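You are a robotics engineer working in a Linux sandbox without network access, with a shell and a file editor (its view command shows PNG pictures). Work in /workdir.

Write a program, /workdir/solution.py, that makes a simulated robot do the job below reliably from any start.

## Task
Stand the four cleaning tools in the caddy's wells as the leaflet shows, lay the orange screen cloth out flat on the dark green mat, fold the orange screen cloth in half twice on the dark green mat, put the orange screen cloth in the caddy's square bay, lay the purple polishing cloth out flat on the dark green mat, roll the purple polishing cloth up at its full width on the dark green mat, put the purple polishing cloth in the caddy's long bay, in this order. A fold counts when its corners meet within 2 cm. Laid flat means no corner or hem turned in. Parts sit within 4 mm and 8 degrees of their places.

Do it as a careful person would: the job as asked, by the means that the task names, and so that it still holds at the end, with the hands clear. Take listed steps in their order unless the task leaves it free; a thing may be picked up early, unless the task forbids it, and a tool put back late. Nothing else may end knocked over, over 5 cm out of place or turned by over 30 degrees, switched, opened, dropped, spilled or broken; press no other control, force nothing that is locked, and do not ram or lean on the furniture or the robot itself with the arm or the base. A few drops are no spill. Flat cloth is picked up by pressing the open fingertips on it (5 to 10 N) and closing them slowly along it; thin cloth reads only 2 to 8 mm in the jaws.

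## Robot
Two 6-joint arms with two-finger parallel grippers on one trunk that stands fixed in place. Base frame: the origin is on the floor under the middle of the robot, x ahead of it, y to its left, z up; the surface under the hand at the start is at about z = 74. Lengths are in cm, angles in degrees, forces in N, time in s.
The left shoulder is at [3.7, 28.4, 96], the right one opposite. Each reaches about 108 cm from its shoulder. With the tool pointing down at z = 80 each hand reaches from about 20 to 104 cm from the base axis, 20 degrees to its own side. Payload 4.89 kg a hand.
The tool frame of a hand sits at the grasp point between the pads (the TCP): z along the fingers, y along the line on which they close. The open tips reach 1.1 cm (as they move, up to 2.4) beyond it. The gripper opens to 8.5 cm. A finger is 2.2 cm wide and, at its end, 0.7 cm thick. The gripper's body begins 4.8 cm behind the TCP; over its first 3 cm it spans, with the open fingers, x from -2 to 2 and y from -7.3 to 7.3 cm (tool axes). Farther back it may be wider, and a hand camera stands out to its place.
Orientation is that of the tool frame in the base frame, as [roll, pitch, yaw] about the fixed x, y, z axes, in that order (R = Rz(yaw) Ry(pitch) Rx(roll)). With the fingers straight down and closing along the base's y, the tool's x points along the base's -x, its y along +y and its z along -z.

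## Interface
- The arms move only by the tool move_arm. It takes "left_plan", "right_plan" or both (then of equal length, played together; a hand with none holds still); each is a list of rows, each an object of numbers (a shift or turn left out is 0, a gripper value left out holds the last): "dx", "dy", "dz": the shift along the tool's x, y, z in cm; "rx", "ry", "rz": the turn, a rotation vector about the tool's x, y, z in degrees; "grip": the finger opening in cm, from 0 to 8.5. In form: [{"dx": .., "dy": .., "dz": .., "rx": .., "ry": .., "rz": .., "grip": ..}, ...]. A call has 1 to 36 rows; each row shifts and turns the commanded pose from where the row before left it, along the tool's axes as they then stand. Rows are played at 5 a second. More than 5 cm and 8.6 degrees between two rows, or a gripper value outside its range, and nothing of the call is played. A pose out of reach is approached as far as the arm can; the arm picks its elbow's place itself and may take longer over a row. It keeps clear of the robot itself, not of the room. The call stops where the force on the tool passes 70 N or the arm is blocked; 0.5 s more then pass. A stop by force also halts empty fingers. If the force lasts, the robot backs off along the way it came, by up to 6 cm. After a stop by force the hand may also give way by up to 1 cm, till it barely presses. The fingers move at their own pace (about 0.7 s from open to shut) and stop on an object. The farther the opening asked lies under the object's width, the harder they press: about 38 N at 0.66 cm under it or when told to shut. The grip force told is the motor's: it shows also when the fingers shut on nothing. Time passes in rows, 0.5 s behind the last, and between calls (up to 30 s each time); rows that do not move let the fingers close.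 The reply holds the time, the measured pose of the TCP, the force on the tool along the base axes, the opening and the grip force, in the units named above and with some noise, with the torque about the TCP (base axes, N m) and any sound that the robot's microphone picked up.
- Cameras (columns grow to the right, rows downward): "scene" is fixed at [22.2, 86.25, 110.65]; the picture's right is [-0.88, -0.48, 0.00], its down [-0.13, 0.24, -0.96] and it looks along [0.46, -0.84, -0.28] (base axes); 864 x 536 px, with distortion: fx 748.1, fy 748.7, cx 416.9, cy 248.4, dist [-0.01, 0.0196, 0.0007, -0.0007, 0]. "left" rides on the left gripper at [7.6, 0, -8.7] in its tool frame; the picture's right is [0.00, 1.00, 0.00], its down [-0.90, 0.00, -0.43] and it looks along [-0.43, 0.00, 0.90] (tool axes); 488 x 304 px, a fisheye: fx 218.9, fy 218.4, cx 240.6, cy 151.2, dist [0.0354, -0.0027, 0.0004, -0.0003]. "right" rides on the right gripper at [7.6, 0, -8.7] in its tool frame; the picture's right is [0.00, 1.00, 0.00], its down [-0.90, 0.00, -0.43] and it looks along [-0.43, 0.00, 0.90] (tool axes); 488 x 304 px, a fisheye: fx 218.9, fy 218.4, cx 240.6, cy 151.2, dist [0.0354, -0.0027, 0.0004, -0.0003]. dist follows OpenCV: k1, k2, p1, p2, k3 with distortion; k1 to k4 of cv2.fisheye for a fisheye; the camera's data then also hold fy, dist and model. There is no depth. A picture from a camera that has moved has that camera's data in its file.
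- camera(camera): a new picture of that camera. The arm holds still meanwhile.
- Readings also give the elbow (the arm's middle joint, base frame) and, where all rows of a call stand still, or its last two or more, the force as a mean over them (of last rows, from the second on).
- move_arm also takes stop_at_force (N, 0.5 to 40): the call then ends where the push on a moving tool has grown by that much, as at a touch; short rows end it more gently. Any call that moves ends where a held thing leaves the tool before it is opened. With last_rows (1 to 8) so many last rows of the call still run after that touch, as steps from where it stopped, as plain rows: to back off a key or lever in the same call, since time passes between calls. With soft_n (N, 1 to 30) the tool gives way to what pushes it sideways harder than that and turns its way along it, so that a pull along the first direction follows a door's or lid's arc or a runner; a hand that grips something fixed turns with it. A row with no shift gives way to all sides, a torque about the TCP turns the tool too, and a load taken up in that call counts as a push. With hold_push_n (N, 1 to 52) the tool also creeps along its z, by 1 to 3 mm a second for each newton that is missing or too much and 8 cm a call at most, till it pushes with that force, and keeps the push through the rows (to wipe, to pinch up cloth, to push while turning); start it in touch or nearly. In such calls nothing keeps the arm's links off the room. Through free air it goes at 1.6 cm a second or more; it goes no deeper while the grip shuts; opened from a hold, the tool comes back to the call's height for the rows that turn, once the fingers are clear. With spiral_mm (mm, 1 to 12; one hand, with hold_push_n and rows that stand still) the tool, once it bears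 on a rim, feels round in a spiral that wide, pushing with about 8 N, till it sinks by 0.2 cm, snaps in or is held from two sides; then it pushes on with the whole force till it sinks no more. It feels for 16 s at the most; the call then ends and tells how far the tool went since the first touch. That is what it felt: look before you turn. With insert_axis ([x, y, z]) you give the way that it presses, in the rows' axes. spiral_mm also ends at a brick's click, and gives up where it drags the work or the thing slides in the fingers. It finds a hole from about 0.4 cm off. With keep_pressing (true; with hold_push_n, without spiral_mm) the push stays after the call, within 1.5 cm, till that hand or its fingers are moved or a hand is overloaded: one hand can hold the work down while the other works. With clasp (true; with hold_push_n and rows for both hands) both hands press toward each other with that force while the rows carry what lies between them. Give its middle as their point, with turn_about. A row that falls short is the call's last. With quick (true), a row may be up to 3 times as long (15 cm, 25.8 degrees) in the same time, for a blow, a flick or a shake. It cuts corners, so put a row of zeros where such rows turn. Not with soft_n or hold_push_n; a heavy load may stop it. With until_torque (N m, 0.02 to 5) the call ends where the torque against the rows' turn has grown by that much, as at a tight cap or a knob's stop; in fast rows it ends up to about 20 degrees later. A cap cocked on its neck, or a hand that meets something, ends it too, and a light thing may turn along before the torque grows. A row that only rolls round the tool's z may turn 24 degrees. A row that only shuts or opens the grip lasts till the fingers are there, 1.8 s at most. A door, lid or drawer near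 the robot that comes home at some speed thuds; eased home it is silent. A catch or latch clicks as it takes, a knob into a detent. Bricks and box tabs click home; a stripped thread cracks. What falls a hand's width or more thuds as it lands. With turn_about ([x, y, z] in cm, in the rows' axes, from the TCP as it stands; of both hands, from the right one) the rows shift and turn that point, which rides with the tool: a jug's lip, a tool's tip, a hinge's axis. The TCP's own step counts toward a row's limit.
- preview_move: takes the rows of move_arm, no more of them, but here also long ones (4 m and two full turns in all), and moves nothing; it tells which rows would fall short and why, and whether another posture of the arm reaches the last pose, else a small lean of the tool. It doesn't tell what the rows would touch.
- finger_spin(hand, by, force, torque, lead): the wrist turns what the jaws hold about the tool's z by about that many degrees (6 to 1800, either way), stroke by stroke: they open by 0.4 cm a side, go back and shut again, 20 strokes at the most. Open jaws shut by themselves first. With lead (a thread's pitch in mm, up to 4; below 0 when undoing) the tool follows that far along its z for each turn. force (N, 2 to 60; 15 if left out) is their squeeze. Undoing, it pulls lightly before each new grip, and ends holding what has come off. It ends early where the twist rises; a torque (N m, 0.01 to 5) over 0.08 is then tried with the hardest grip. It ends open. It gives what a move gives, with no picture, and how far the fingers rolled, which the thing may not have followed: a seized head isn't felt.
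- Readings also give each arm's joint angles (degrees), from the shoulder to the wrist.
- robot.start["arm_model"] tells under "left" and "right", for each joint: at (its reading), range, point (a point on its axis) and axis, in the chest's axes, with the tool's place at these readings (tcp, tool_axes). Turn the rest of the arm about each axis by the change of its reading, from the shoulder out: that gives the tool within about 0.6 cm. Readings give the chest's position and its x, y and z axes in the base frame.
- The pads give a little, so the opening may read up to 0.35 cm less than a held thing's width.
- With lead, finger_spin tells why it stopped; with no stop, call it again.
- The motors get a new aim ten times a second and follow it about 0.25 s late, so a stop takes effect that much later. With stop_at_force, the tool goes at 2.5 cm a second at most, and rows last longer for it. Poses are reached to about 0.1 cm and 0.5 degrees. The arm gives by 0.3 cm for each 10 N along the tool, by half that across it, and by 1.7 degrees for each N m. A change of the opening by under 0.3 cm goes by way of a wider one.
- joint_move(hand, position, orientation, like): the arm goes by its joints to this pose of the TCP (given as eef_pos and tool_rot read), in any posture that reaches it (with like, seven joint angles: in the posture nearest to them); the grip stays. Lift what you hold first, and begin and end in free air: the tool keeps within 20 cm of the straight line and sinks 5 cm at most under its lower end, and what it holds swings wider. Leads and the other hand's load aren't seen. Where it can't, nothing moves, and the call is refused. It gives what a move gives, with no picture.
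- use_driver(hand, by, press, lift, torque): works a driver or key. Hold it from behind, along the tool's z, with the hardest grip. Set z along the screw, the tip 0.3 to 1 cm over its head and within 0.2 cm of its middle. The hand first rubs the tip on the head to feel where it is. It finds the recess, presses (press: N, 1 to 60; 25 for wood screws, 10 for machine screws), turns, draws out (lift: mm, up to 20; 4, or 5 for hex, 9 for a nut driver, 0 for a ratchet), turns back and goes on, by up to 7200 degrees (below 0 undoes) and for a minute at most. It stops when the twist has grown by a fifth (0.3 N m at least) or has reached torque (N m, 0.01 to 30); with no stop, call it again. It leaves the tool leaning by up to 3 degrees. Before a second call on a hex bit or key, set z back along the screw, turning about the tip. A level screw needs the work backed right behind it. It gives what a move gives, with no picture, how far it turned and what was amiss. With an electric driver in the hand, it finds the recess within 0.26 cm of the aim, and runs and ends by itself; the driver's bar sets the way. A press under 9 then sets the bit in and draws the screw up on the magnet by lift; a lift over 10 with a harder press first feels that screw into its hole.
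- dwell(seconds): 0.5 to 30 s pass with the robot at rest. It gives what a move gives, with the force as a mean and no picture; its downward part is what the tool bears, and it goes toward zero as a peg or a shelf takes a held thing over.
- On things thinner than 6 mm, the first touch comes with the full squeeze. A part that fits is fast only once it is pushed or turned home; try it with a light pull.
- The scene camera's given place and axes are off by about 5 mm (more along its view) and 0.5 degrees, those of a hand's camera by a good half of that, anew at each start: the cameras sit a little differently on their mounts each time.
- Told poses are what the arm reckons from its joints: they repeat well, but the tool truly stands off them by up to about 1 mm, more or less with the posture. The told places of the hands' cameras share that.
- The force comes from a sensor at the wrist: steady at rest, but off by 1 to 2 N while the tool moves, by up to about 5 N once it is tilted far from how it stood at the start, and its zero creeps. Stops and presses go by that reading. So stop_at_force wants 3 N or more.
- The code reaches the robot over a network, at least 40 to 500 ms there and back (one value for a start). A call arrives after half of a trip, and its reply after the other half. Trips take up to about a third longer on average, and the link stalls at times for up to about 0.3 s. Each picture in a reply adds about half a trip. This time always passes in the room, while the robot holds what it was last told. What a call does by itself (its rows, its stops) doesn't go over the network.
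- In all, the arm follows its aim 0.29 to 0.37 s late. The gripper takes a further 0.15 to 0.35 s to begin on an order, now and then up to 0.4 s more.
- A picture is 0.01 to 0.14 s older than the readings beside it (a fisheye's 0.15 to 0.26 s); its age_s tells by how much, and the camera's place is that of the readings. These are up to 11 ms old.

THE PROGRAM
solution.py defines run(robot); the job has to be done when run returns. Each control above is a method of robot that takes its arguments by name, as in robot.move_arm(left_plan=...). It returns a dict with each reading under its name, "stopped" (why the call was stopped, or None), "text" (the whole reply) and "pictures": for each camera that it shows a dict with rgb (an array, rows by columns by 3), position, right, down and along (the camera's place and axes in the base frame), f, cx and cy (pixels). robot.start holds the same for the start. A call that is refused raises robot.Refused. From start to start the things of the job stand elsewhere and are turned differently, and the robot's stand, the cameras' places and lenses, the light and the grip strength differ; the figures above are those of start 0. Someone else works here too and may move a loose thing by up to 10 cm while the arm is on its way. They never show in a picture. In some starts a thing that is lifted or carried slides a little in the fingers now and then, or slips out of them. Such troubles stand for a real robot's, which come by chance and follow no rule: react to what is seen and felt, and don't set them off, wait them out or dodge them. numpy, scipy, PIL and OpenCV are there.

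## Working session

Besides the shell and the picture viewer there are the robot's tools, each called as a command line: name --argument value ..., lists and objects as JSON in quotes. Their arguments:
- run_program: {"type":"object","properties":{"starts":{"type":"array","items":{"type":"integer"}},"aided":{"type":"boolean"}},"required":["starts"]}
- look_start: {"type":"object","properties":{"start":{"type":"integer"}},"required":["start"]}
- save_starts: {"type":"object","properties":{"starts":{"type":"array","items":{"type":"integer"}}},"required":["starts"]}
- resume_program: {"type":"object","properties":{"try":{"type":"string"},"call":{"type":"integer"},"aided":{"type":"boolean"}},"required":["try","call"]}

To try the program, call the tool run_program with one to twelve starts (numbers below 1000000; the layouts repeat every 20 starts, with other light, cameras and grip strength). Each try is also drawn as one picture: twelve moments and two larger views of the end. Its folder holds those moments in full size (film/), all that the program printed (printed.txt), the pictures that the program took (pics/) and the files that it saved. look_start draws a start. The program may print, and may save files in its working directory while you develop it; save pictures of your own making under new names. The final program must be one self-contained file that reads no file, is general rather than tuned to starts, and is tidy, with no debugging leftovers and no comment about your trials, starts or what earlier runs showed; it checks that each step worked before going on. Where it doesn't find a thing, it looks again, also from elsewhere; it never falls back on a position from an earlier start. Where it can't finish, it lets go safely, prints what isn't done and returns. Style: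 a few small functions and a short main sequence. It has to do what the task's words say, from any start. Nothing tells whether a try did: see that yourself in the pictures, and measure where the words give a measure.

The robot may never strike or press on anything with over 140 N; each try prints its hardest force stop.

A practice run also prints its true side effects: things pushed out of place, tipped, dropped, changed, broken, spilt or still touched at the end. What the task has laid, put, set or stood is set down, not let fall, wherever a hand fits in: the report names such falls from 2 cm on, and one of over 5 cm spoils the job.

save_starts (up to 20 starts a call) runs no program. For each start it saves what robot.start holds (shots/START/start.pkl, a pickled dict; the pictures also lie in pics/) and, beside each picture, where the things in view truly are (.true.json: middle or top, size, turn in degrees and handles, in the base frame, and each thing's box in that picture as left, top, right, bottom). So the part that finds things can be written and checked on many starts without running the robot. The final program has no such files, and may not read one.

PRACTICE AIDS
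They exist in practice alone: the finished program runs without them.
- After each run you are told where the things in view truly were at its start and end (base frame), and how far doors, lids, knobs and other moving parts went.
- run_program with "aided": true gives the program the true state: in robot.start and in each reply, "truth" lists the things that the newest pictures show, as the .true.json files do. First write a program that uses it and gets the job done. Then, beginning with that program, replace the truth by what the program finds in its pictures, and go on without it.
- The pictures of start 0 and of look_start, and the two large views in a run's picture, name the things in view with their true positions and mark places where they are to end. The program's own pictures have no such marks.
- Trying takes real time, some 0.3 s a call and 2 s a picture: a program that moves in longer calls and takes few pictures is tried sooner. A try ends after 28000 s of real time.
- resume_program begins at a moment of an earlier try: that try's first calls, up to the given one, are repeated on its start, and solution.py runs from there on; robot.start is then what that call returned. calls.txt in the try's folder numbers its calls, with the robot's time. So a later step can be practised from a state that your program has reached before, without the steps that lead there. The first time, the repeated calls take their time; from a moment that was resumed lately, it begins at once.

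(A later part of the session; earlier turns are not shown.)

```bash
cd /workdir && cat src/50_cloth.py src/60_flat.py
```

```text
# ---------------------------------------------------------------- seeing cloth

Cloth = namedtuple("Cloth", "name colour size")
ORANGE = Cloth("orange screen cloth", (23, 8, 0.35, 1.0, 0.12), (26.4, 26.4))
PURPLE = Cloth("purple polishing cloth", (272, 45, 0.15, 1.0, 0.03), (35.4, 24.4))
CAMERA = np.array([7.6, 0.0, -8.7])      # a hand camera's place in its tool frame
STEP = 0.25                  # the spacing of an outline's points


def area(points):
    return cv2.contourArea(np.asarray(points, np.float32), True)


def table_top(view):
    """Where the picture shows the table and what lies on it."""
    seen = view.patch(largest(grown(grown(wooden(view) | green(view), 2), -4)))
    mask = np.zeros(view.free.shape, np.uint8)
    if len(seen):
        hull = cv2.convexHull(seen.astype(np.float32))[:, 0]
        border = np.linspace(hull, np.roll(hull, -1, 0), 30, axis=1).reshape(-1, 2)
        cv2.fillPoly(mask, [view.pixels(at(border, TABLE)).astype(np.int32)], 1)
    return mask > 0


def spot_cloth(view, cloth, z=TABLE + 0.2):
    """The cloth's outline on the table, anticlockwise, and whether all of it is in view; or None, False."""
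    mask = view.colour(*cloth.colour) & table_top(view)
    mask = ndimage.binary_fill_holes(mask & grown(largest(grown(grown(mask, 1), -3)), 9))
    if mask.sum() < 150:
        return None, False
    fine = cv2.resize(cv2.GaussianBlur(mask.astype(np.float32), (0, 0), 0.6), None, fx=3, fy=3) > 0.5
    contours, _ = cv2.findContours(fine.astype(np.uint8), cv2.RETR_EXTERNAL, cv2.CHAIN_APPROX_NONE)
    points = view.on_plane((max(contours, key=cv2.contourArea)[:, 0] - 1) / 3, z)
    points = ndimage.gaussian_filter1d(points if area(points) > 0 else points[::-1], 2, 0, mode="wrap")
    way = np.cumsum(dist(points, np.roll(points, 1, 0)))
    even = np.stack([np.interp(np.arange(0, way[-1], STEP), way, c, period=way[-1]) for c in points.T], 1)
    whole = not (grown(mask, 2) & ~view.free).any() and not mask[:2].any()
    return even, whole


def middle_of(points):
    return (points.min(0) + points.max(0)) / 2


def look_down(rig, hand, place, distance=45.0):
    """A view with a place on the table in the middle of what the fingers leave free."""
    for lean in range(0, 40, 3):
        rot = facing(0, 4 - lean)
        pos = at(place, TABLE) - rot.apply(CAMERA + distance * unit([-0.18, 0, 1]))
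        if spare_reach(hand, pos, rot) > 1:
            break
    return look_from(rig, hand, pos, pos[2] - TABLE, 0, 4 - lean)


def find_cloth(rig, cloth, mat, near):
    """The outline of the whole cloth, seen from above it."""
    rig.cloth = cloth.name  #DEV
    for place in (near, *(mat.centre + shift for shift in ((0, 0), (5, 32), (0, -35)))):
        for distance in cloth.size[0] + np.array([11, 11, 19]):
            hand, other = HANDS if place[1] > mat.centre[1] - 20 else HANDS[::-1]
            if dist(rig.pos(other), resting(other, mat).pos) > 3:
                travel(rig, {other: resting(other, mat)})
            points, whole = spot_cloth(look_down(rig, hand, place, distance), cloth)
            if points is None or not 60 < area(points) < 1.3 * np.prod(cloth.size):
                break
            if whole and dist(middle_of(points), place) < 12:
                return points
            place = middle_of(points)
    raise Failed(f"the {cloth.name} was not found")


ROUND = np.array([(1, -1), (1, 1), (-1, 1), (-1, -1)])        # a rectangle's corners, anticlockwise


def spread_corners(points, size):
    """Where the corners of a sheet of that size would lie if all that is turned in were opened out."""
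    def fit(frame):
        outside = (abs(within(frame, points)) - half).max(1)
        return np.sum(np.exp(-(outside / 0.5) ** 2) - np.clip(outside - 0.6, 0, 2))

    half, frames = np.divide(size, 2), []
    for yaw in np.arange(-45, 135, 0.75):
        local = turned(points, -yaw)
        low, high = np.percentile(local, [3, 97], axis=0)
        slack = half - (high - low) / 2
        frames += [Frame(turned((low + high) / 2 + slack * shift, yaw), yaw) for shift in grid((0, 0), 1, 1).reshape(-1, 2)]
    return placed(max(frames, key=fit), ROUND * half)


def gaps(points, places):
    return dist(np.asarray(places)[..., None, :], points).min(-1)


def nearest(points, place):
    return points[np.argmin(dist(points, place))]


# ---------------------------------------------------------------- handling cloth

Grip = namedtuple("Grip", "place yaw lean", defaults=[(0.0, 0.0)])
MAT_REACH = 18.3             # how far from the mat's middle cloth may be drawn
PINCH = 4.3                  # the opening with which flat cloth is pinched up


def tips_at(hand, tip, yaw, lean=(0.0, 0.0)):
    """The pose with the shut fingertips at a point; the wrist leans as told, and back if reach needs it."""
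    wanted = leaning(lean, np.linalg.norm(lean)) * facing(yaw)
    for back in range(0, 56, 2):
        rot = leaning(np.subtract(BASE[hand], tip[:2]), back) * wanted
        pos = tip - rot.apply([0, 0, tip_reach(0)])
        if spare_reach(hand, pos, rot) > 0.5:
            break
    return Pose(pos, rot)


def fingertip(rig, hand):
    return rig.pos(hand) + rig.rot(hand).apply([0, 0, tip_reach(0)])


def holds(rig, hands, least=0.07):
    return all(least < rig.width(hand) < 3 for hand in hands)


def carry(rig, stations, speed=20.0):
    """Takes the fingertips through stations of each hand's point and yaw. Tells whether the cloth is still held."""
    paths = {h: [tips_at(h, *station[h]) for station in stations] for h in stations[0]}
    return not rig.move(paths, speed) and holds(rig, paths)


def raised(grips, height):
    return {h: grip._replace(place=at(grip.place, TABLE + height)) for h, grip in grips.items()}


def press_fingers(rig, hands, openings, force, lag, still=None):
    """Moves the fingers along the cloth; those that face a still point, by default between two hands, stay put."""
    rows, still = {}, np.mean([fingertip(rig, h)[:2] for h in hands], 0) if still is None else still
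    for hand in hands:
        outwards = rig.rot(hand).inv().apply(at(unit(fingertip(rig, hand)[:2] - still), 0))[1]
        grips = np.pad(openings, 3, "edge")
        steps = np.roll(np.diff(grips, prepend=grips[0]), lag) * outwards / 2
        rows[hand] = [{"dy": float(dy), "dz": 0.002, "grip": float(grip)} for dy, grip in zip(steps, grips)]
    return rig.play(rows, hold_push_n=force)


def touch(rig, grips, opening):
    """Sets the fingertips on the cloth. Tells whether they got there."""
    def poses(height):
        return {h: tips_at(h, *grip)._replace(grip=opening) for h, grip in raised(grips, height).items()}

    if rig.move({h: [poses(15)[h], poses(1.5)[h]] for h in grips}):
        return False
    rig.move(poses(-0.6), speed=2.5, stop_at_force=3)
    return True


def pinch(rig, grips, opening=PINCH, still=None):
    """Presses the open fingertips on the cloth and shuts them along it. Tells whether each hand has cloth."""
    if not touch(rig, grips, opening):
        return False
    say(rig, 'touch', [round(float(fingertip(rig,h)[2]-74+2.4-tip_reach(opening)),2) for h in grips])  #DEV
    if press_fingers(rig, list(grips), np.linspace(opening, 0, int(2.8 * opening)), 7, 1, still):
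        press_fingers(rig, list(grips), np.linspace(max(map(rig.width, grips)), 0, 6), 7, 1, still)
    say(rig, 'pinched', [rig.width(h) for h in grips], [round(float(fingertip(rig,h)[2]-74),2) for h in grips])  #DEV
    return holds(rig, grips, 0.15)


def lift_off(rig, hands):
    rig.move({h: [reachable(h, rig.pos(h) + UP * rise, rig.rot(h)) for rise in (3, 12)] for h in hands}, speed=15)


def put_down(rig, hands):
    """Lowers whatever the hands still hold to the table and lets go of it."""
    holding_hands = [h for h in hands if holds(rig, [h]) and fingertip(rig, h)[2] > TABLE + 4]
    if holding_hands:
        carry(rig, [{h: Grip(at(np.maximum(fingertip(rig, h)[:2], [rig.table_edge + 16, -99]), TABLE + 4), lean_and_yaw(rig.rot(h))[3])
                     for h in holding_hands}])
    if hands:
        rig.grip(hands, 5, rows=1)
        lift_off(rig, hands)


# ---------------------------------------------------------------- laying cloth out flat

def take_tip(rig, hand, points, tip):
    """Pinches a bit of cloth that sticks out. Gives the grip and the way into the cloth there, or None."""
    inward = unit(points[dist(points, tip) < 5].mean(0) - tip + 0.5 * unit(points.mean(0) - tip))
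    for depth, opening in ((3.0, PINCH), (4.0, 5.4), (3.5, 7)):
        grip = Grip(tip + inward * depth, wrap(bearing(inward) + 20 * SIDE[hand], 180) - 20 * SIDE[hand])
        if pinch(rig, {hand: grip}, opening):
            return grip, inward
        put_down(rig, [hand])
    return None, None


def trail(rig, points, tip, cloth, mat):
    """Hangs the cloth by a tip from the left hand and trails it across the mat. Tells whether it is still held."""
    grip, inward = take_tip(rig, "left", points, tip)
    if not grip:
        return False
    hang, yaw = np.hypot(*cloth.size), np.clip(grip.yaw + wrap(-90 - bearing(inward)), -135, 135)
    way = [(-5, 0, hang + 2), (-5, -17, hang), (-4, -6, hang - 6), (-3, hang - 13, 1.5)]
    return carry(rig, [{"left": Grip(at(grip.place + inward * 4, TABLE + 14), grip.yaw)}]
                 + [{"left": Grip(at(mat.centre, TABLE) + p, yaw, (0, 12))} for p in way])


def left_grip(rig):
    return Grip(fingertip(rig, "left")[:2], lean_and_yaw(rig.rot("left"))[3])


def held_outline(rig, cloth, mat, shift):
    """The outline of the cloth that the left hand holds, as the right hand sees it."""
    return spot_cloth(look_from(rig, "right", mat.centre + shift, 26, 0, 4), cloth)[0]


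def open_out(rig, points, cloth, mat):
    """What hangs lowest is a corner: finds two opposite ones, lays the cloth down by them, then by two neighbours."""
    tip = max(points[::3], key=lambda p: dist(p, points.mean(0)) + min(spare_reach("left", at(p, TABLE + 6), DOWN), 0))
    for tries_left in (2, 1, 0):
        points = held_outline(rig, cloth, mat, (-3, 0)) if trail(rig, points, tip, cloth, mat) else None
        if points is None:
            return
        held = left_grip(rig)
        tip = points[np.argmax(dist(points, held.place))]
        say(rig, 'tail', float(dist(tip, held.place)), tcloth(rig, cloth))  #DEV
        if dist(tip, held.place) > np.hypot(*cloth.size) - (7.5 if tries_left else 12):
            break
        put_down(rig, ["left"])
        travel(rig, {"right": resting("right", mat)})
    else:
        return
    if cloth.size[0] - cloth.size[1] < 5:           # a square is held off its diagonal, or two corners would coincide
        tip = max(points[dist(points, tip) < 7], key=lambda p: abs(wrap(bearing(p - held.place) - bearing(tip - held.place))))
    grip, _ = take_tip(rig, "right", points, tip)
    if not (grip and lay_down(rig, {"left": held, "right": grip}, 1, cloth, mat)):
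        return
    spread(rig, ["right"])
    held, points = left_grip(rig), held_outline(rig, cloth, mat, (-4, -6))
    if points is None:
        return
    tip = points[np.argmax(points @ heading(155))]
    say(rig, 'next', float(dist(tip, held.place)), tcloth(rig, cloth))  #DEV
    grip, _ = take_tip(rig, "right", points, tip) if dist(tip, held.place) > 17 else (None, None)
    if grip and lay_down(rig, {"left": held, "right": grip}, -1, cloth, mat):
        spread(rig, HANDS)


def apart(offset, room):
    """How the left wrist leans to clear the right one, if it is offset by less than some room, or not beside it."""
    ahead = turned(unit(offset), -90)
    return unit(offset) * np.clip(room - np.linalg.norm(offset), 0, 8) * 3.5 + ahead * ahead[1] * 12


def pair_of_grips(places):
    """Grips for both hands, closing along the line between two places."""
    left, right = places if unit(places[1] - places[0])[1] < -0.3 else places[::-1]
    yaw = wrap(bearing(left - right) - 90)
    return {h: Grip(place, yaw, SIDE[h] * apart(left - right, 20)) for h, place in zip(HANDS, (left, right))}


def edge_grips(ends, along=3.0, inward=1.2):
    """Both hands' grips near the ends of an edge, which is given anticlockwise."""
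    way = unit(ends[1] - ends[0])
    return pair_of_grips(ends + np.outer([along, -along], way) + turned(way, 90) * inward)


def abreast(grips, middle, height, span, pitch, turn=1.0):
    """A station with both grips turned, wholly or in part, to lie side by side."""
    yaw = wrap(bearing(grips["left"].place - grips["right"].place) - 90)
    ahead, offset = heading(yaw * (1 - turn)), heading(yaw * (1 - turn) + 90) * span
    return {h: Grip(at(middle + SIDE[h] * offset / 2, TABLE + height), np.clip(grip.yaw - yaw * turn, -160, 160),
                    ahead * pitch * min(height / 10, 1) + SIDE[h] * apart(offset, 15))
            for h, grip in grips.items()}


def span_of(rig):
    return dist(*(fingertip(rig, hand) for hand in HANDS))


def lay_down(rig, grips, forward, cloth, mat):
    """Lifts the cloth in both hands, draws it taut and trails it onto the mat, away from the robot or towards it."""
    middle = np.mean([grip.place for grip in grips.values()], 0)
    span, top, aloft, pitch = span_of(rig), cloth.size[0] + 3, mat.centre - [6 * forward, 0], -50 * (forward > 0)
    if not carry(rig, [abreast(grips, middle + (aloft - middle) * s, 6 + (top - 6) * s ** 0.5, span, pitch, s)
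                       for s in (0, 0.25, 0.5, 0.75, 1)]):
        return False
    rig.move({h: Pose(rig.pos(h) + [0, SIDE[h] * 6, 0]) for h in HANDS}, speed=0.9, stop_at_force=2)
    say(rig, 'taut', span, span_of(rig), [(rig.force(h)[1].item(), rig.width(h)) for h in HANDS]); rig.look('scene')  #DEV
    span = span_of(rig) - 0.9
    length = cloth.size[0 if span < np.mean(cloth.size) - 7 else 1]
    hang, end = length - 1.5, length / 2 - 1.5
    way = [(-24, top), (max(end - hang - 8, -25), hang + 2), (end - hang + 2, hang - 4), (end - 6, 3.5), (end - 1.5, 0.8), (end, 0.25)]
    return carry(rig, [abreast(grips, mat.centre + [x * forward, 0], height, span, pitch) for x, height in way], speed=14)


def spread(rig, hands):
    """Lets go by opening the fingers along the cloth, which smooths out what they had gathered."""
    press_fingers(rig, hands, np.linspace(0, PINCH, 9), 4, 2)
    lift_off(rig, hands)


def sides_of(corners):
    return np.stack([corners, np.roll(corners, -1, 0)], 1)


def outward(side):
    return turned(unit(side[1] - side[0]), -90)


def hem_to_hold(points, corners, trailed):
    """The ends of the best stretch of the cloth's own edge, and its merit; the side that was trailed last is likeliest."""
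    options = []
    for a, b in sides_of(corners):
        side = np.linspace(a, b, 60)
        shown = side[gaps(points, side) < 1.3]
        if len(shown) > 30 and dist(shown[0], shown[-1]) > 20:
            ends = np.array([nearest(points, p) for p in shown[[0, -1]]])
            true_corners = np.sort(np.exp(-(gaps(points, [a, b]) / 2.5) ** 2))
            reach = min(spare_reach(h, at(g.place, TABLE + 3), facing(g.yaw)) for h, g in edge_grips(ends).items())
            merit = (true_corners @ (1, 1.5) + len(shown) / 60 + 0.25 * outward((a, b)) @ trailed
                     + 0.7 * (dist(a, b) < dist(corners[0], corners[2]) * 0.72) + min(reach, 0) / 20
                     - 0.3 * (unit(b - a)[1] < -0.3))
            options.append((merit, ends))
    return max(options, key=lambda option: option[0], default=(0, None))


def lay_by_hem(rig, ends, cloth, mat):
    """Takes the cloth by the ends of a hem and lays it down anew. Gives the way its loose end was trailed."""
    grips = edge_grips(ends)
    forward = np.sign((ends[1] - ends[0]) @ (grips["left"].place - grips["right"].place))
    if pinch(rig, grips) and lay_down(rig, grips, forward, cloth, mat):
        spread(rig, HANDS)
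    return np.array([-forward, 0])


def worst_flaw(points, corners):
    """Where the outline falls most short of the flat cloth's, by how much, and the way out there."""
    border = np.linspace(corners, np.roll(corners, -1, 0), 12, endpoint=False, axis=1).reshape(-1, 2)
    short = np.array([-cv2.pointPolygonTest(points.astype(np.float32), tuple(p), True) for p in border])
    k = np.argmax(short)
    return nearest(points, border[k]), short[k], unit(outward(border[[k - 1, k]]) + outward(border[[k, (k + 1) % 48]]))


def drag(rig, points, side, reach, mat):
    """Draws the cloth by a side, under two fingertips, till that side lies square at some distance from the mat's middle."""
    ends = np.array([nearest(points, p) for p in side])
    grips, way = edge_grips(ends, 3, 2.2), heading(90 * round(bearing(outward(side)) / 90))
    if touch(rig, grips, 1.5):
        goals = {h: mat.centre + way * reach + turned(g.place - side.mean(0), wrap(-bearing(outward(side)), 90)) * 1.05
                 for h, g in grips.items()}
        rig.move({h: Pose(rig.pos(h) + at(goals[h] - g.place, 0)) for h, g in grips.items()}, speed=5, hold_push_n=3)
    lift_off(rig, HANDS)


def drag_clear(rig, points, corners, out, mat):
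    """Draws the cloth away from a flaw, as far as the mat allows, which unrolls what is turned under."""
    def merit(side):
        room = MAT_REACH - (side.mean(0) - mat.centre) @ outward(side)
        return room * (0.35 - outward(side) @ out)

    drag(rig, points, max(sides_of(corners), key=merit), MAT_REACH, mat)


def smooth(rig, place, out):
    """Holds the cloth down with one hand and brushes a flaw outwards with the other."""
    grips = pair_of_grips([place - out * 5.5, place - out * 20])
    brush, holder = sorted(HANDS, key=lambda h: dist(grips[h].place, place))
    if touch(rig, grips, 0.6):
        rig.still(brush, 2, hold_push_n=2)
        rig.still(holder, 2, hold_push_n=8, keep_pressing=True)
        start = rig.pos(brush) + UP * 0.15
        rig.move({brush: [Pose(start), Pose(start + at(out * 10, 0))]}, speed=6)
    lift_off(rig, HANDS)


def lay_flat(rig, cloth, mat, near, rounds=30):
    """Lays the cloth out flat and square on the mat, lengthwise away from the robot. Gives its outline."""
    trailed, repairs, opened = np.zeros(2), 0, False
    for _ in range(rounds):
        points = find_cloth(rig, cloth, mat, near)
        near, corners = mat.centre, spread_corners(points, cloth.size)
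        share = area(points) / np.prod(cloth.size)
        merit, ends = hem_to_hold(points, corners, trailed)
        place, short, out = worst_flaw(points, corners)
        lengthwise = np.ptp(points[:, 0]) > cloth.size[0] - 5
        say(rig, cloth.name[:6], [round(float(short), 1)], float(share), float(merit), tcloth(rig, cloth))  #DEV
        if rig.state['clock'] > LIMIT[0]: return points  #DEV
        if short < 1.0 and share > 0.95 and lengthwise:
            if abs(within(mat, points)).max() < MAT_REACH + 0.7 and abs(wrap(bearing(corners[1] - corners[0]), 90)) < 10:
                return points
            side = min(sides_of(corners), key=lambda s: (corners.mean(0) - mat.centre) @ outward(s))
            say(rig, 'ACT', 'centre')  #DEV
            drag(rig, points, side, dist(side.mean(0), corners.mean(0)), mat)
        elif share > 0.86 and lengthwise and repairs < 4:
            repairs += 1
            say(rig, 'ACT', 'drag' if repairs % 2 else 'smooth')  #DEV
            drag_clear(rig, points, corners, out, mat) if repairs % 2 else smooth(rig, place, out)
        elif merit > 2 and share > (0.55 if opened else 0.68):
            say(rig, 'ACT', 'lay')  #DEV
            trailed, repairs, opened = lay_by_hem(rig, ends, cloth, mat), 0, False
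        else:
            say(rig, 'ACT', 'open')  #DEV
            open_out(rig, points, cloth, mat)
            trailed, repairs, opened = np.array([1, 0]), 2, True
        put_down(rig, [hand for hand in HANDS if rig.width(hand) < 3 and rig.asked[hand] == 0])
    raise Failed(f"the {cloth.name} would not lie flat")
```

```bash
cd /workdir && cat src/70_fold.py src/main_f.py src/dbg.py
```

```text
# ---------------------------------------------------------------- folding and rolling

HALF = ORANGE.size[0] / 2


def box_of(points):
    """The corners, anticlockwise from the far right one, of the rectangle that an outline follows."""
    yaw = wrap(cv2.minAreaRect(points.astype(np.float32))[2], 90)
    low, high = np.percentile(turned(points, -yaw), [4, 96], axis=0)
    return turned((low + high) / 2 + ROUND * (high - low) / 2, yaw)


def extent(box):
    """How far a box reaches away from the robot, and across."""
    return np.array([dist(box[1], box[2]), dist(box[0], box[1])])


def folded_to(points, size, slack):
    """Whether the outline is a full rectangle of that size, with no layer sticking out by more than slack."""
    box = box_of(points)
    excess = extent(box) - size
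    return excess.min() > -1.2 and excess.max() < slack and gaps(points, box).max() < slack + 0.5


def side_by_side(place, out, spacing):
    """Both hands' grips either side of a place, closing along a direction away from the robot."""
    aside = {h: turned(out, 90 * SIDE[h]) for h in HANDS}
    return {h: Grip(place + aside[h] * spacing / 2, bearing(out) - 90 * SIDE[h], aside[h] * max(14.2 - spacing, 0)) for h in HANDS}


def withdraw(rig, hands, opening):
    """Opens the fingers as they rise, and draws them back out of the cloth."""
    if max(fingertip(rig, h)[2] for h in hands) > TABLE + 4:
        return put_down(rig, hands)
    rig.move({h: [Pose(rig.pos(h) + UP * opening * 0.35, grip=opening), Pose(), Pose(),
                  Pose(rig.pos(h) + UP * opening * 0.5 + rig.rot(h).apply([0, 0, -3.5]))] for h in hands}, speed=6)
    lift_off(rig, hands)


def double_over(rig, grips, opening, way, mat, turn=0.0, sag=np.zeros(2)):
    """Pinches the cloth across its middle, so that it hangs doubled, turns it and trails it down, the crease ahead."""
    def station(place, height, tilt=0, angle=turn):
        return {h: Grip(at(place + turned(g.place - middle, angle), TABLE + height), g.yaw + angle,
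                        turned(way * tilt + g.lean + sag, angle)) for h, g in grips.items()}

    middle, ahead, hang = np.mean([g.place for g in grips.values()], 0), turned(way, turn), HALF + 3.5 * sag.any()
    end = mat.centre + ahead * hang / 2
    path = ((hang + 9, hang + 0.5, 0), (hang + 7, hang - 1.5, 0), (hang - 2, hang - 5, 10), (5, 3, 45 - 12 * sag.any()), (2, 1.4, 50 - 12 * sag.any()))
    if pinch(rig, grips, opening):
        snap(rig, ORANGE, 'pinch')  #DEV
        carry(rig, [station(middle, hang + 1, 0, turn * s) for s in np.linspace(0, 1, 5)], speed=10)
        snap(rig, ORANGE, 'hang')  #DEV
        carry(rig, [station(end - ahead * back, *rest) for back, *rest in path], speed=10)
    withdraw(rig, list(grips), 2.0)


def fold_twice(rig, points, mat):
    """Folds the flat cloth in half and in half again. Gives the packet's outline, or None if it is untidy."""
    for size, spacing, opening, turn in (((2 * HALF, HALF), 17, PINCH, -60), ((HALF, HALF), 10.2, VAR['open'], -30)):
        box = box_of(points)
        if VAR['apex'] and size[0] == HALF:
            side = outward(box[1:3])
            double_over(rig, {"left": Grip(box[1:3].mean(0) - side * 2.4, bearing(-side))}, opening, outward(box[2:]), mat, 15, -side * 33)
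        else:
            double_over(rig, side_by_side(box.mean(0), outward(box[:2]), spacing), opening, outward(box[2:]), mat, turn)
        points = find_cloth(rig, ORANGE, mat, mat.centre)
        say(rig, 'ACT', 'folded', extent(box_of(points)), gaps(points, box_of(points)), tfold(rig))  #DEV
        if not folded_to(points, size, FOLD_SLACK[0]):
            return None
    return points


def swing(rig, grips, shift, tilt, rest, peak=0.35):
    """Carries what the hands have pinched over the cloth, tipping the wrists that way. Tells whether it is still held."""
    starts, length = {h: fingertip(rig, h)[:2] for h in grips}, np.linalg.norm(shift)
    return carry(rig, [{h: Grip(at(starts[h] + shift * s, TABLE + rest + peak * length * max(np.sin(np.pi * s), 0) ** 0.7), g.yaw,
                                np.multiply(g.lean, 1 - s) + unit(shift) * tilt * s) for h, g in grips.items()}
                       for s in (0.05, 0.15, 0.3, 0.5, 0.7, 0.85, 0.95, 1)], speed=10)


def roll_ends(rig, rear, out):
    """Looks down with both hands. Gives their grips on the roll's far side, and the cloth's length from there."""
    rig.move({h: tips_at(h, at(g.place - out * 5, TABLE + 13), g.yaw)._replace(grip=8) for h, g in rear.items()})
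    grips, lengths = dict(rear), []
    for hand, grip in rear.items():
        view = rig.look(hand)
        seen = within(Frame(grip.place, bearing(out)), view.patch(largest(view.colour(*PURPLE.colour))))
        along = seen[abs(seen[:, 1]) < 2.5, 0]
        near, far = np.percentile(along, [0.5, 99.5]) if len(along) else (0, 0)
        grips[hand] = grip._replace(place=grip.place + out * far)
        lengths.append(far - near)
    say(rig, 'ends', np.array(lengths), np.array([g.place[0] for g in grips.values()]))  #DEV
    return grips, max(lengths)


def roll_up(rig, points, mat):
    """Turns the far hem in, then turns the roll over and over towards the robot. Gives its outline, or None."""
    box = box_of(points)
    out, rolled = outward(box[:2]), 0.0
    rear = side_by_side(box[:2].mean(0), out, 14.2)
    for _ in range(11):
        inset, opening = VAR['roll'][:2] if rolled > 2 else (2.1, 3.8)
        grips = {h: Grip(g.place - out * inset, g.yaw, out * min(rolled / 14, 1) * VAR['roll'][2]) for h, g in rear.items()}
        if pinch(rig, grips, opening):
            if rolled > 15:
                rig.move({h: Pose(rig.pos(h) + at(out * 2, 0.4)) for h in HANDS}, speed=6)
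            shift = np.interp(np.mean([rig.width(h) for h in HANDS]), [0.3, 0.6], VAR['roll'][3:]) if rolled > 2 else 4.2
            swing(rig, grips, -out * min(shift, 5.5 + rolled / 8), 56, 1.5 + rolled / 25)
        withdraw(rig, HANDS, 2.5 + rolled / 25)
        snap(rig, PURPLE, 'flip')  #DEV
        rear, length = roll_ends(rig, rear, out)
        rolled = PURPLE.size[0] - length
        if length < 8 or rear["left"].place[0] < mat.centre[0] - 9:
            break
    points = find_cloth(rig, PURPLE, mat, mat.centre)
    thickness, width = extent(box_of(points))
    say(rig, 'ACT', 'rolled', float(thickness), float(width))  #DEV
    return points if thickness < 8 and width > PURPLE.size[1] - 2 else None


# ---------------------------------------------------------------- putting the cloths in the caddy

def standing_tools(caddy):
    return np.vstack([tool_balls(tool, standing(placed(caddy, tool.well), FLOOR)) for tool in TOOLS])


def ease(path, caddy, opening):
    """How well the right hand gets through some stations over the caddy."""
    poses = [tips_at("right", *grip)._replace(grip=opening) for grip in path]
    forced = max(dist(lean_and_yaw(pose.rot)[:2], turned(grip.lean, 90)) for pose, grip in zip(poses, path))
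    room = min(clearance(pose, standing_tools(caddy)) for pose in poses)
    return min(room, 1.5) - forced / 10 - abs(path[0].yaw) / 200 - 9 * (abs(path[0].yaw) > 145)


def in_bay(rig, cloth, caddy, bay):
    """The cloth's outline in the bay's own frame, if all of it lies in the bay."""
    frame = Frame(placed(caddy, bay.middle), caddy.yaw)
    points, _ = spot_cloth(look_down(rig, "right", frame.centre, 40), cloth, FLOOR + 1.2)
    say(rig, 'ACT', 'bay', None if points is None else abs(within(frame, points)).max(0), tfold(rig))  #DEV
    if points is not None and (abs(within(frame, points)) < np.divide(bay.size, 2) + 0.6).all():
        return within(frame, points)


def stow_packet(rig, points, caddy):
    """Hangs the folded cloth by its closed corner and trails it along a diagonal of the square bay."""
    def path(turn):
        way = heading(caddy.yaw + turn)
        end = placed(caddy, SQUARE_BAY.middle) + way * 6.5
        return [Grip(at(end - way * back, FLOOR + height), wrap(bearing(way) - 90), way * tilt)
                for back, height, tilt in ((15.5, 32, 0), (15.5, 16, 0), (12.5, 12.5, 0), (6, 6, 12), (0, 1.4, 20))]

    box = box_of(points)
    out = unit(box[2] - box.mean(0))
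    grip = Grip(box[2] - out * 3, bearing(out) - 90)
    if pinch(rig, {"right": grip}, 5):
        lifted = [Grip(at(grip.place - out * back, TABLE + height), grip.yaw) for back, height in ((4, 10), (8, 32))]
        best = max(map(path, (45, 135, -135, -45)), key=lambda p: ease(p, caddy, 4))
        carry(rig, [{"right": g} for g in lifted + best[:1]], speed=15)
        snap(rig, ORANGE, 'over')  #DEV
        carry(rig, [{"right": g} for g in best], speed=9)
        snap(rig, ORANGE, 'low')  #DEV
    withdraw(rig, ["right"], 4)
    snap(rig, ORANGE, 'set')  #DEV
    points = in_bay(rig, ORANGE, caddy, SQUARE_BAY)
    return points is not None and folded_to(points, (HALF, HALF), 2.0)


def stow_roll(rig, points, caddy):
    """Takes the roll round its middle and sets it down in the long bay."""
    def path(turn):
        return [Grip(at(placed(caddy, np.add(LONG_BAY.middle, (0, along))), FLOOR + height), wrap(caddy.yaw + turn))
                for along, height in ((0, 24), (0, 8), (0, 0.6))]

    box = box_of(points)
    grip = Grip(box.mean(0), bearing(outward(box[:2])) + 90)
    if touch(rig, {"right": grip}, OPEN):
        rig.move({"right": [Pose(rig.pos("right") + UP * (tip_reach(g) - tip_reach(OPEN)), grip=g) for g in (6, 4, 2, 1)]}, speed=0.8)
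        rig.still("right", 2)
        snap(rig, PURPLE, 'clamp')  #DEV
        best = max(map(path, (90, -90)), key=lambda p: ease(p, caddy, 5))
        carry(rig, [raised({"right": grip}, 24), {"right": best[0]}], speed=15)
        snap(rig, PURPLE, 'over')  #DEV
        carry(rig, [{"right": g} for g in best], speed=9)
        snap(rig, PURPLE, 'low')  #DEV
    withdraw(rig, ["right"], 5)
    snap(rig, PURPLE, 'set')  #DEV
    points = in_bay(rig, PURPLE, caddy, LONG_BAY)
    return points is not None and np.ptp(points[:, 1]) > PURPLE.size[1] - 2.5


def guarded(f):
    try: f()
    except Exception:
        import traceback; log('CRASH',traceback.format_exc())
def main(robot):
    rig=Rig(robot); FOLD_SLACK[0]=4
    mat,views=survey(rig); rig.table_edge=mat.centre[0]-21.5
    travel(rig, {"left": resting("left", mat)})
    caddy = find_caddy(rig, mat.centre + [3, -47]); k=which(caddy)
    VAR.update(open=(7.5,6,6)[k%3],apex=k%3==2,roll=[(1.6,4.4,8,7.5,5),(1.1,3.5,8,7.2,5.8),(1.4,4.4,22,7.5,5.3)][k//3%3 if k<9 else k%3]); say(rig,k,VAR)
    caddy=stand_tools(rig,mat,caddy,views); say(rig,'TOOLS done')
    pickle.dump((rig.mount,tuple(mat),tuple(caddy)),open('state.pkl','wb'))
    def orange():
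        LIMIT[0]=rig.state['clock']+480
        P=lay_flat(rig,ORANGE,mat,mat.centre+[-7,33]); say(rig,'FLAT',area(P)/np.prod(ORANGE.size))
        if area(P)>0.9*np.prod(ORANGE.size): P=fold_twice(rig,P,mat)
        if P is None: P=find_cloth(rig,ORANGE,mat,mat.centre)
        travel(rig,{'left':resting('left',mat)})
        if area(P)<260: say(rig,'STOWED',stow_packet(rig,P,caddy))
        else:
            pinch(rig,{'right':Grip(P.mean(0),0)},7)
            travel(rig,{'right':reachable('right',at(placed(caddy,SQUARE_BAY.middle),TABLE+8),facing())},TABLE+34); let_go(rig,'right',8.5)
    def purple():
        LIMIT[0]=max(rig.state['clock']+380,1150)
        P=lay_flat(rig,PURPLE,mat,mat.centre+[16,32]); say(rig,'FLAT',area(P)/np.prod(PURPLE.size))
        if area(P)<0.88*np.prod(PURPLE.size) or np.ptp(P[:,0])<30: return
        P=roll_up(rig,P,mat)
        if P is None: P=find_cloth(rig,PURPLE,mat,mat.centre)
        travel(rig,{'left':resting('left',mat)})
        if extent(box_of(P))[0]<11: say(rig,'STOWED',stow_roll(rig,P,caddy))
    guarded(orange); guarded(purple)

# ---- DEV ONLY
import time, pickle, json
_T0=time.time()
def log(*a):
    with open('log.txt','a') as o: print(*a,file=o)
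_move,_look=Rig.play,Rig.look
def _m(self,rows,**o):
    r=_move(self,rows,**o)
    if r and 'as much as was asked' not in r: log('   STOP',self.state['clock'],r)
    for l in self.state['text'].split('\n'):
        if not l.startswith(('clock','left_','right_','chest','left joints','right joints','stopped','stops so far')): log('   TXT',self.state['clock'],l[:250])
    return r
Rig.play=_m
_N=[0]
def _l(self,hand):
    if hand!="scene": self.settle()
    r=self.robot.camera(camera=hand); p=r['pictures'][hand]
    if r.get('truth'):
        self.truth=getattr(self,'truth',{}); self.truth.update({t['name']:t for t in r['truth']})
    import sys
    f=sys._getframe(1); names=[]
    while f and len(names)<4:
        if not f.f_code.co_name.startswith('<'): names.append(f.f_code.co_name)
        f=f.f_back
    with open('looks.jsonl','a') as o:
        o.write(json.dumps(dict(n=_N[0],cloth=getattr(self,'cloth',''),hand=hand,clock=self.state['clock'],by=names,position=[float(x) for x in p['position']],mount=[float(x) for x in self.mount.get(hand,[])],width=self.state.get(hand+'_grip_width'),pos=self.state.get(hand+'_eef_pos'),rot=self.state.get(hand+'_tool_rot'),truth=r.get('truth')))+'\n')
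    _N[0]+=1
    return View(p,self.mount[hand],Pose(self.pos(hand),self.rot(hand),self.width(hand))) if hand!='scene' else None
Rig.look=_l
def say(rig,*a):
    log(f"[{rig.state['clock']:.0f}s/{time.time()-_T0:.0f} p{_N[0]}]",*[np.round(x,2).tolist() if isinstance(x,(np.ndarray,float)) else x for x in a])
def init_truth(rig):
    rig.truth={t['name']:t for t in rig.robot.start.get('truth',[])}
def terr(rig,name,p):
    t=getattr(rig,'truth',{}).get(name)
    return '' if not t else f"true-est {np.round(np.array(t['centre'][:2])-p[:2],2)} z {t.get('foot_top_z')} tilt {t.get('tilt')}"
def tcloth(rig,c):
    t=getattr(rig,'truth',{}).get(c.name)
    if not t: return ''
    K=np.array(t['own_corners']); return f"T {np.round(dist(K,np.roll(K,1,0)),1)} top {t['top_z']-74:.1f} open {t['lies_open']}"
def run(robot):
    try: main(robot)
    except Exception:
        import traceback; log('CRASH',traceback.format_exc())
LIMIT=[9999]
STATE={}
FOLD_SLACK=[1.5]
SNAPS=[True]
def snap(rig,c,tag=''):
    if not SNAPS[0]: return
    rig.cloth=c.name; rig.settle(); rig.look('scene'); t=getattr(rig,'truth',{}).get(c.name)
    say(rig,'SNAP',tag,*((np.array(t['own_corners']),t['top_z']) if t else ()),[rig.width(h) for h in HANDS])
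def tfold(rig):
    t=getattr(rig,'truth',{}).get(ORANGE.name)
    if not t: return ''
    K=np.array(t['own_corners']); D=np.sort(dist(K[:,None],K)[np.triu_indices(4,1)]); return f"TF {np.round(D,1)} top {t['top_z']-74:.1f}"
def resume(robot,k):
    rig=Rig(robot); m,mat,cad=STATE[k]; rig.mount={h:np.array(v) for h,v in m.items()}; mat=Frame(np.array(mat[0]),mat[1]); rig.table_edge=mat.centre[0]-21.5
    return rig,mat,Frame(np.array(cad[0]),cad[1])
VAR={'open':7.5,'apex':0,'roll':(1.6,4.4,8,7.5,5)}
CAD=[(68.2,-45,48),(79.8,-43.9,26),(73.5,-53.9,-83),(65,-50.5,-11),(78.3,-47,3),(81.5,-47.1,-174),(56.6,-46.6,-126),(61,-35.4,-109),(62.7,-36.7,-172),(72.6,-38.5,42),(77.5,-52,75),(78.9,-41,-127),(73.7,-50.7,-88),(70.4,-39.9,13),(67,-48.9,-104),(67,-50.6,-172),(59.9,-47.3,106),(67.1,-54,70),(72.4,-34.1,-95),(57.8,-54,-96)]
def which(caddy): return int(np.argmin(dist(np.array(CAD)*[1,1,.3],[*caddy.centre,caddy.yaw*.3])))
```

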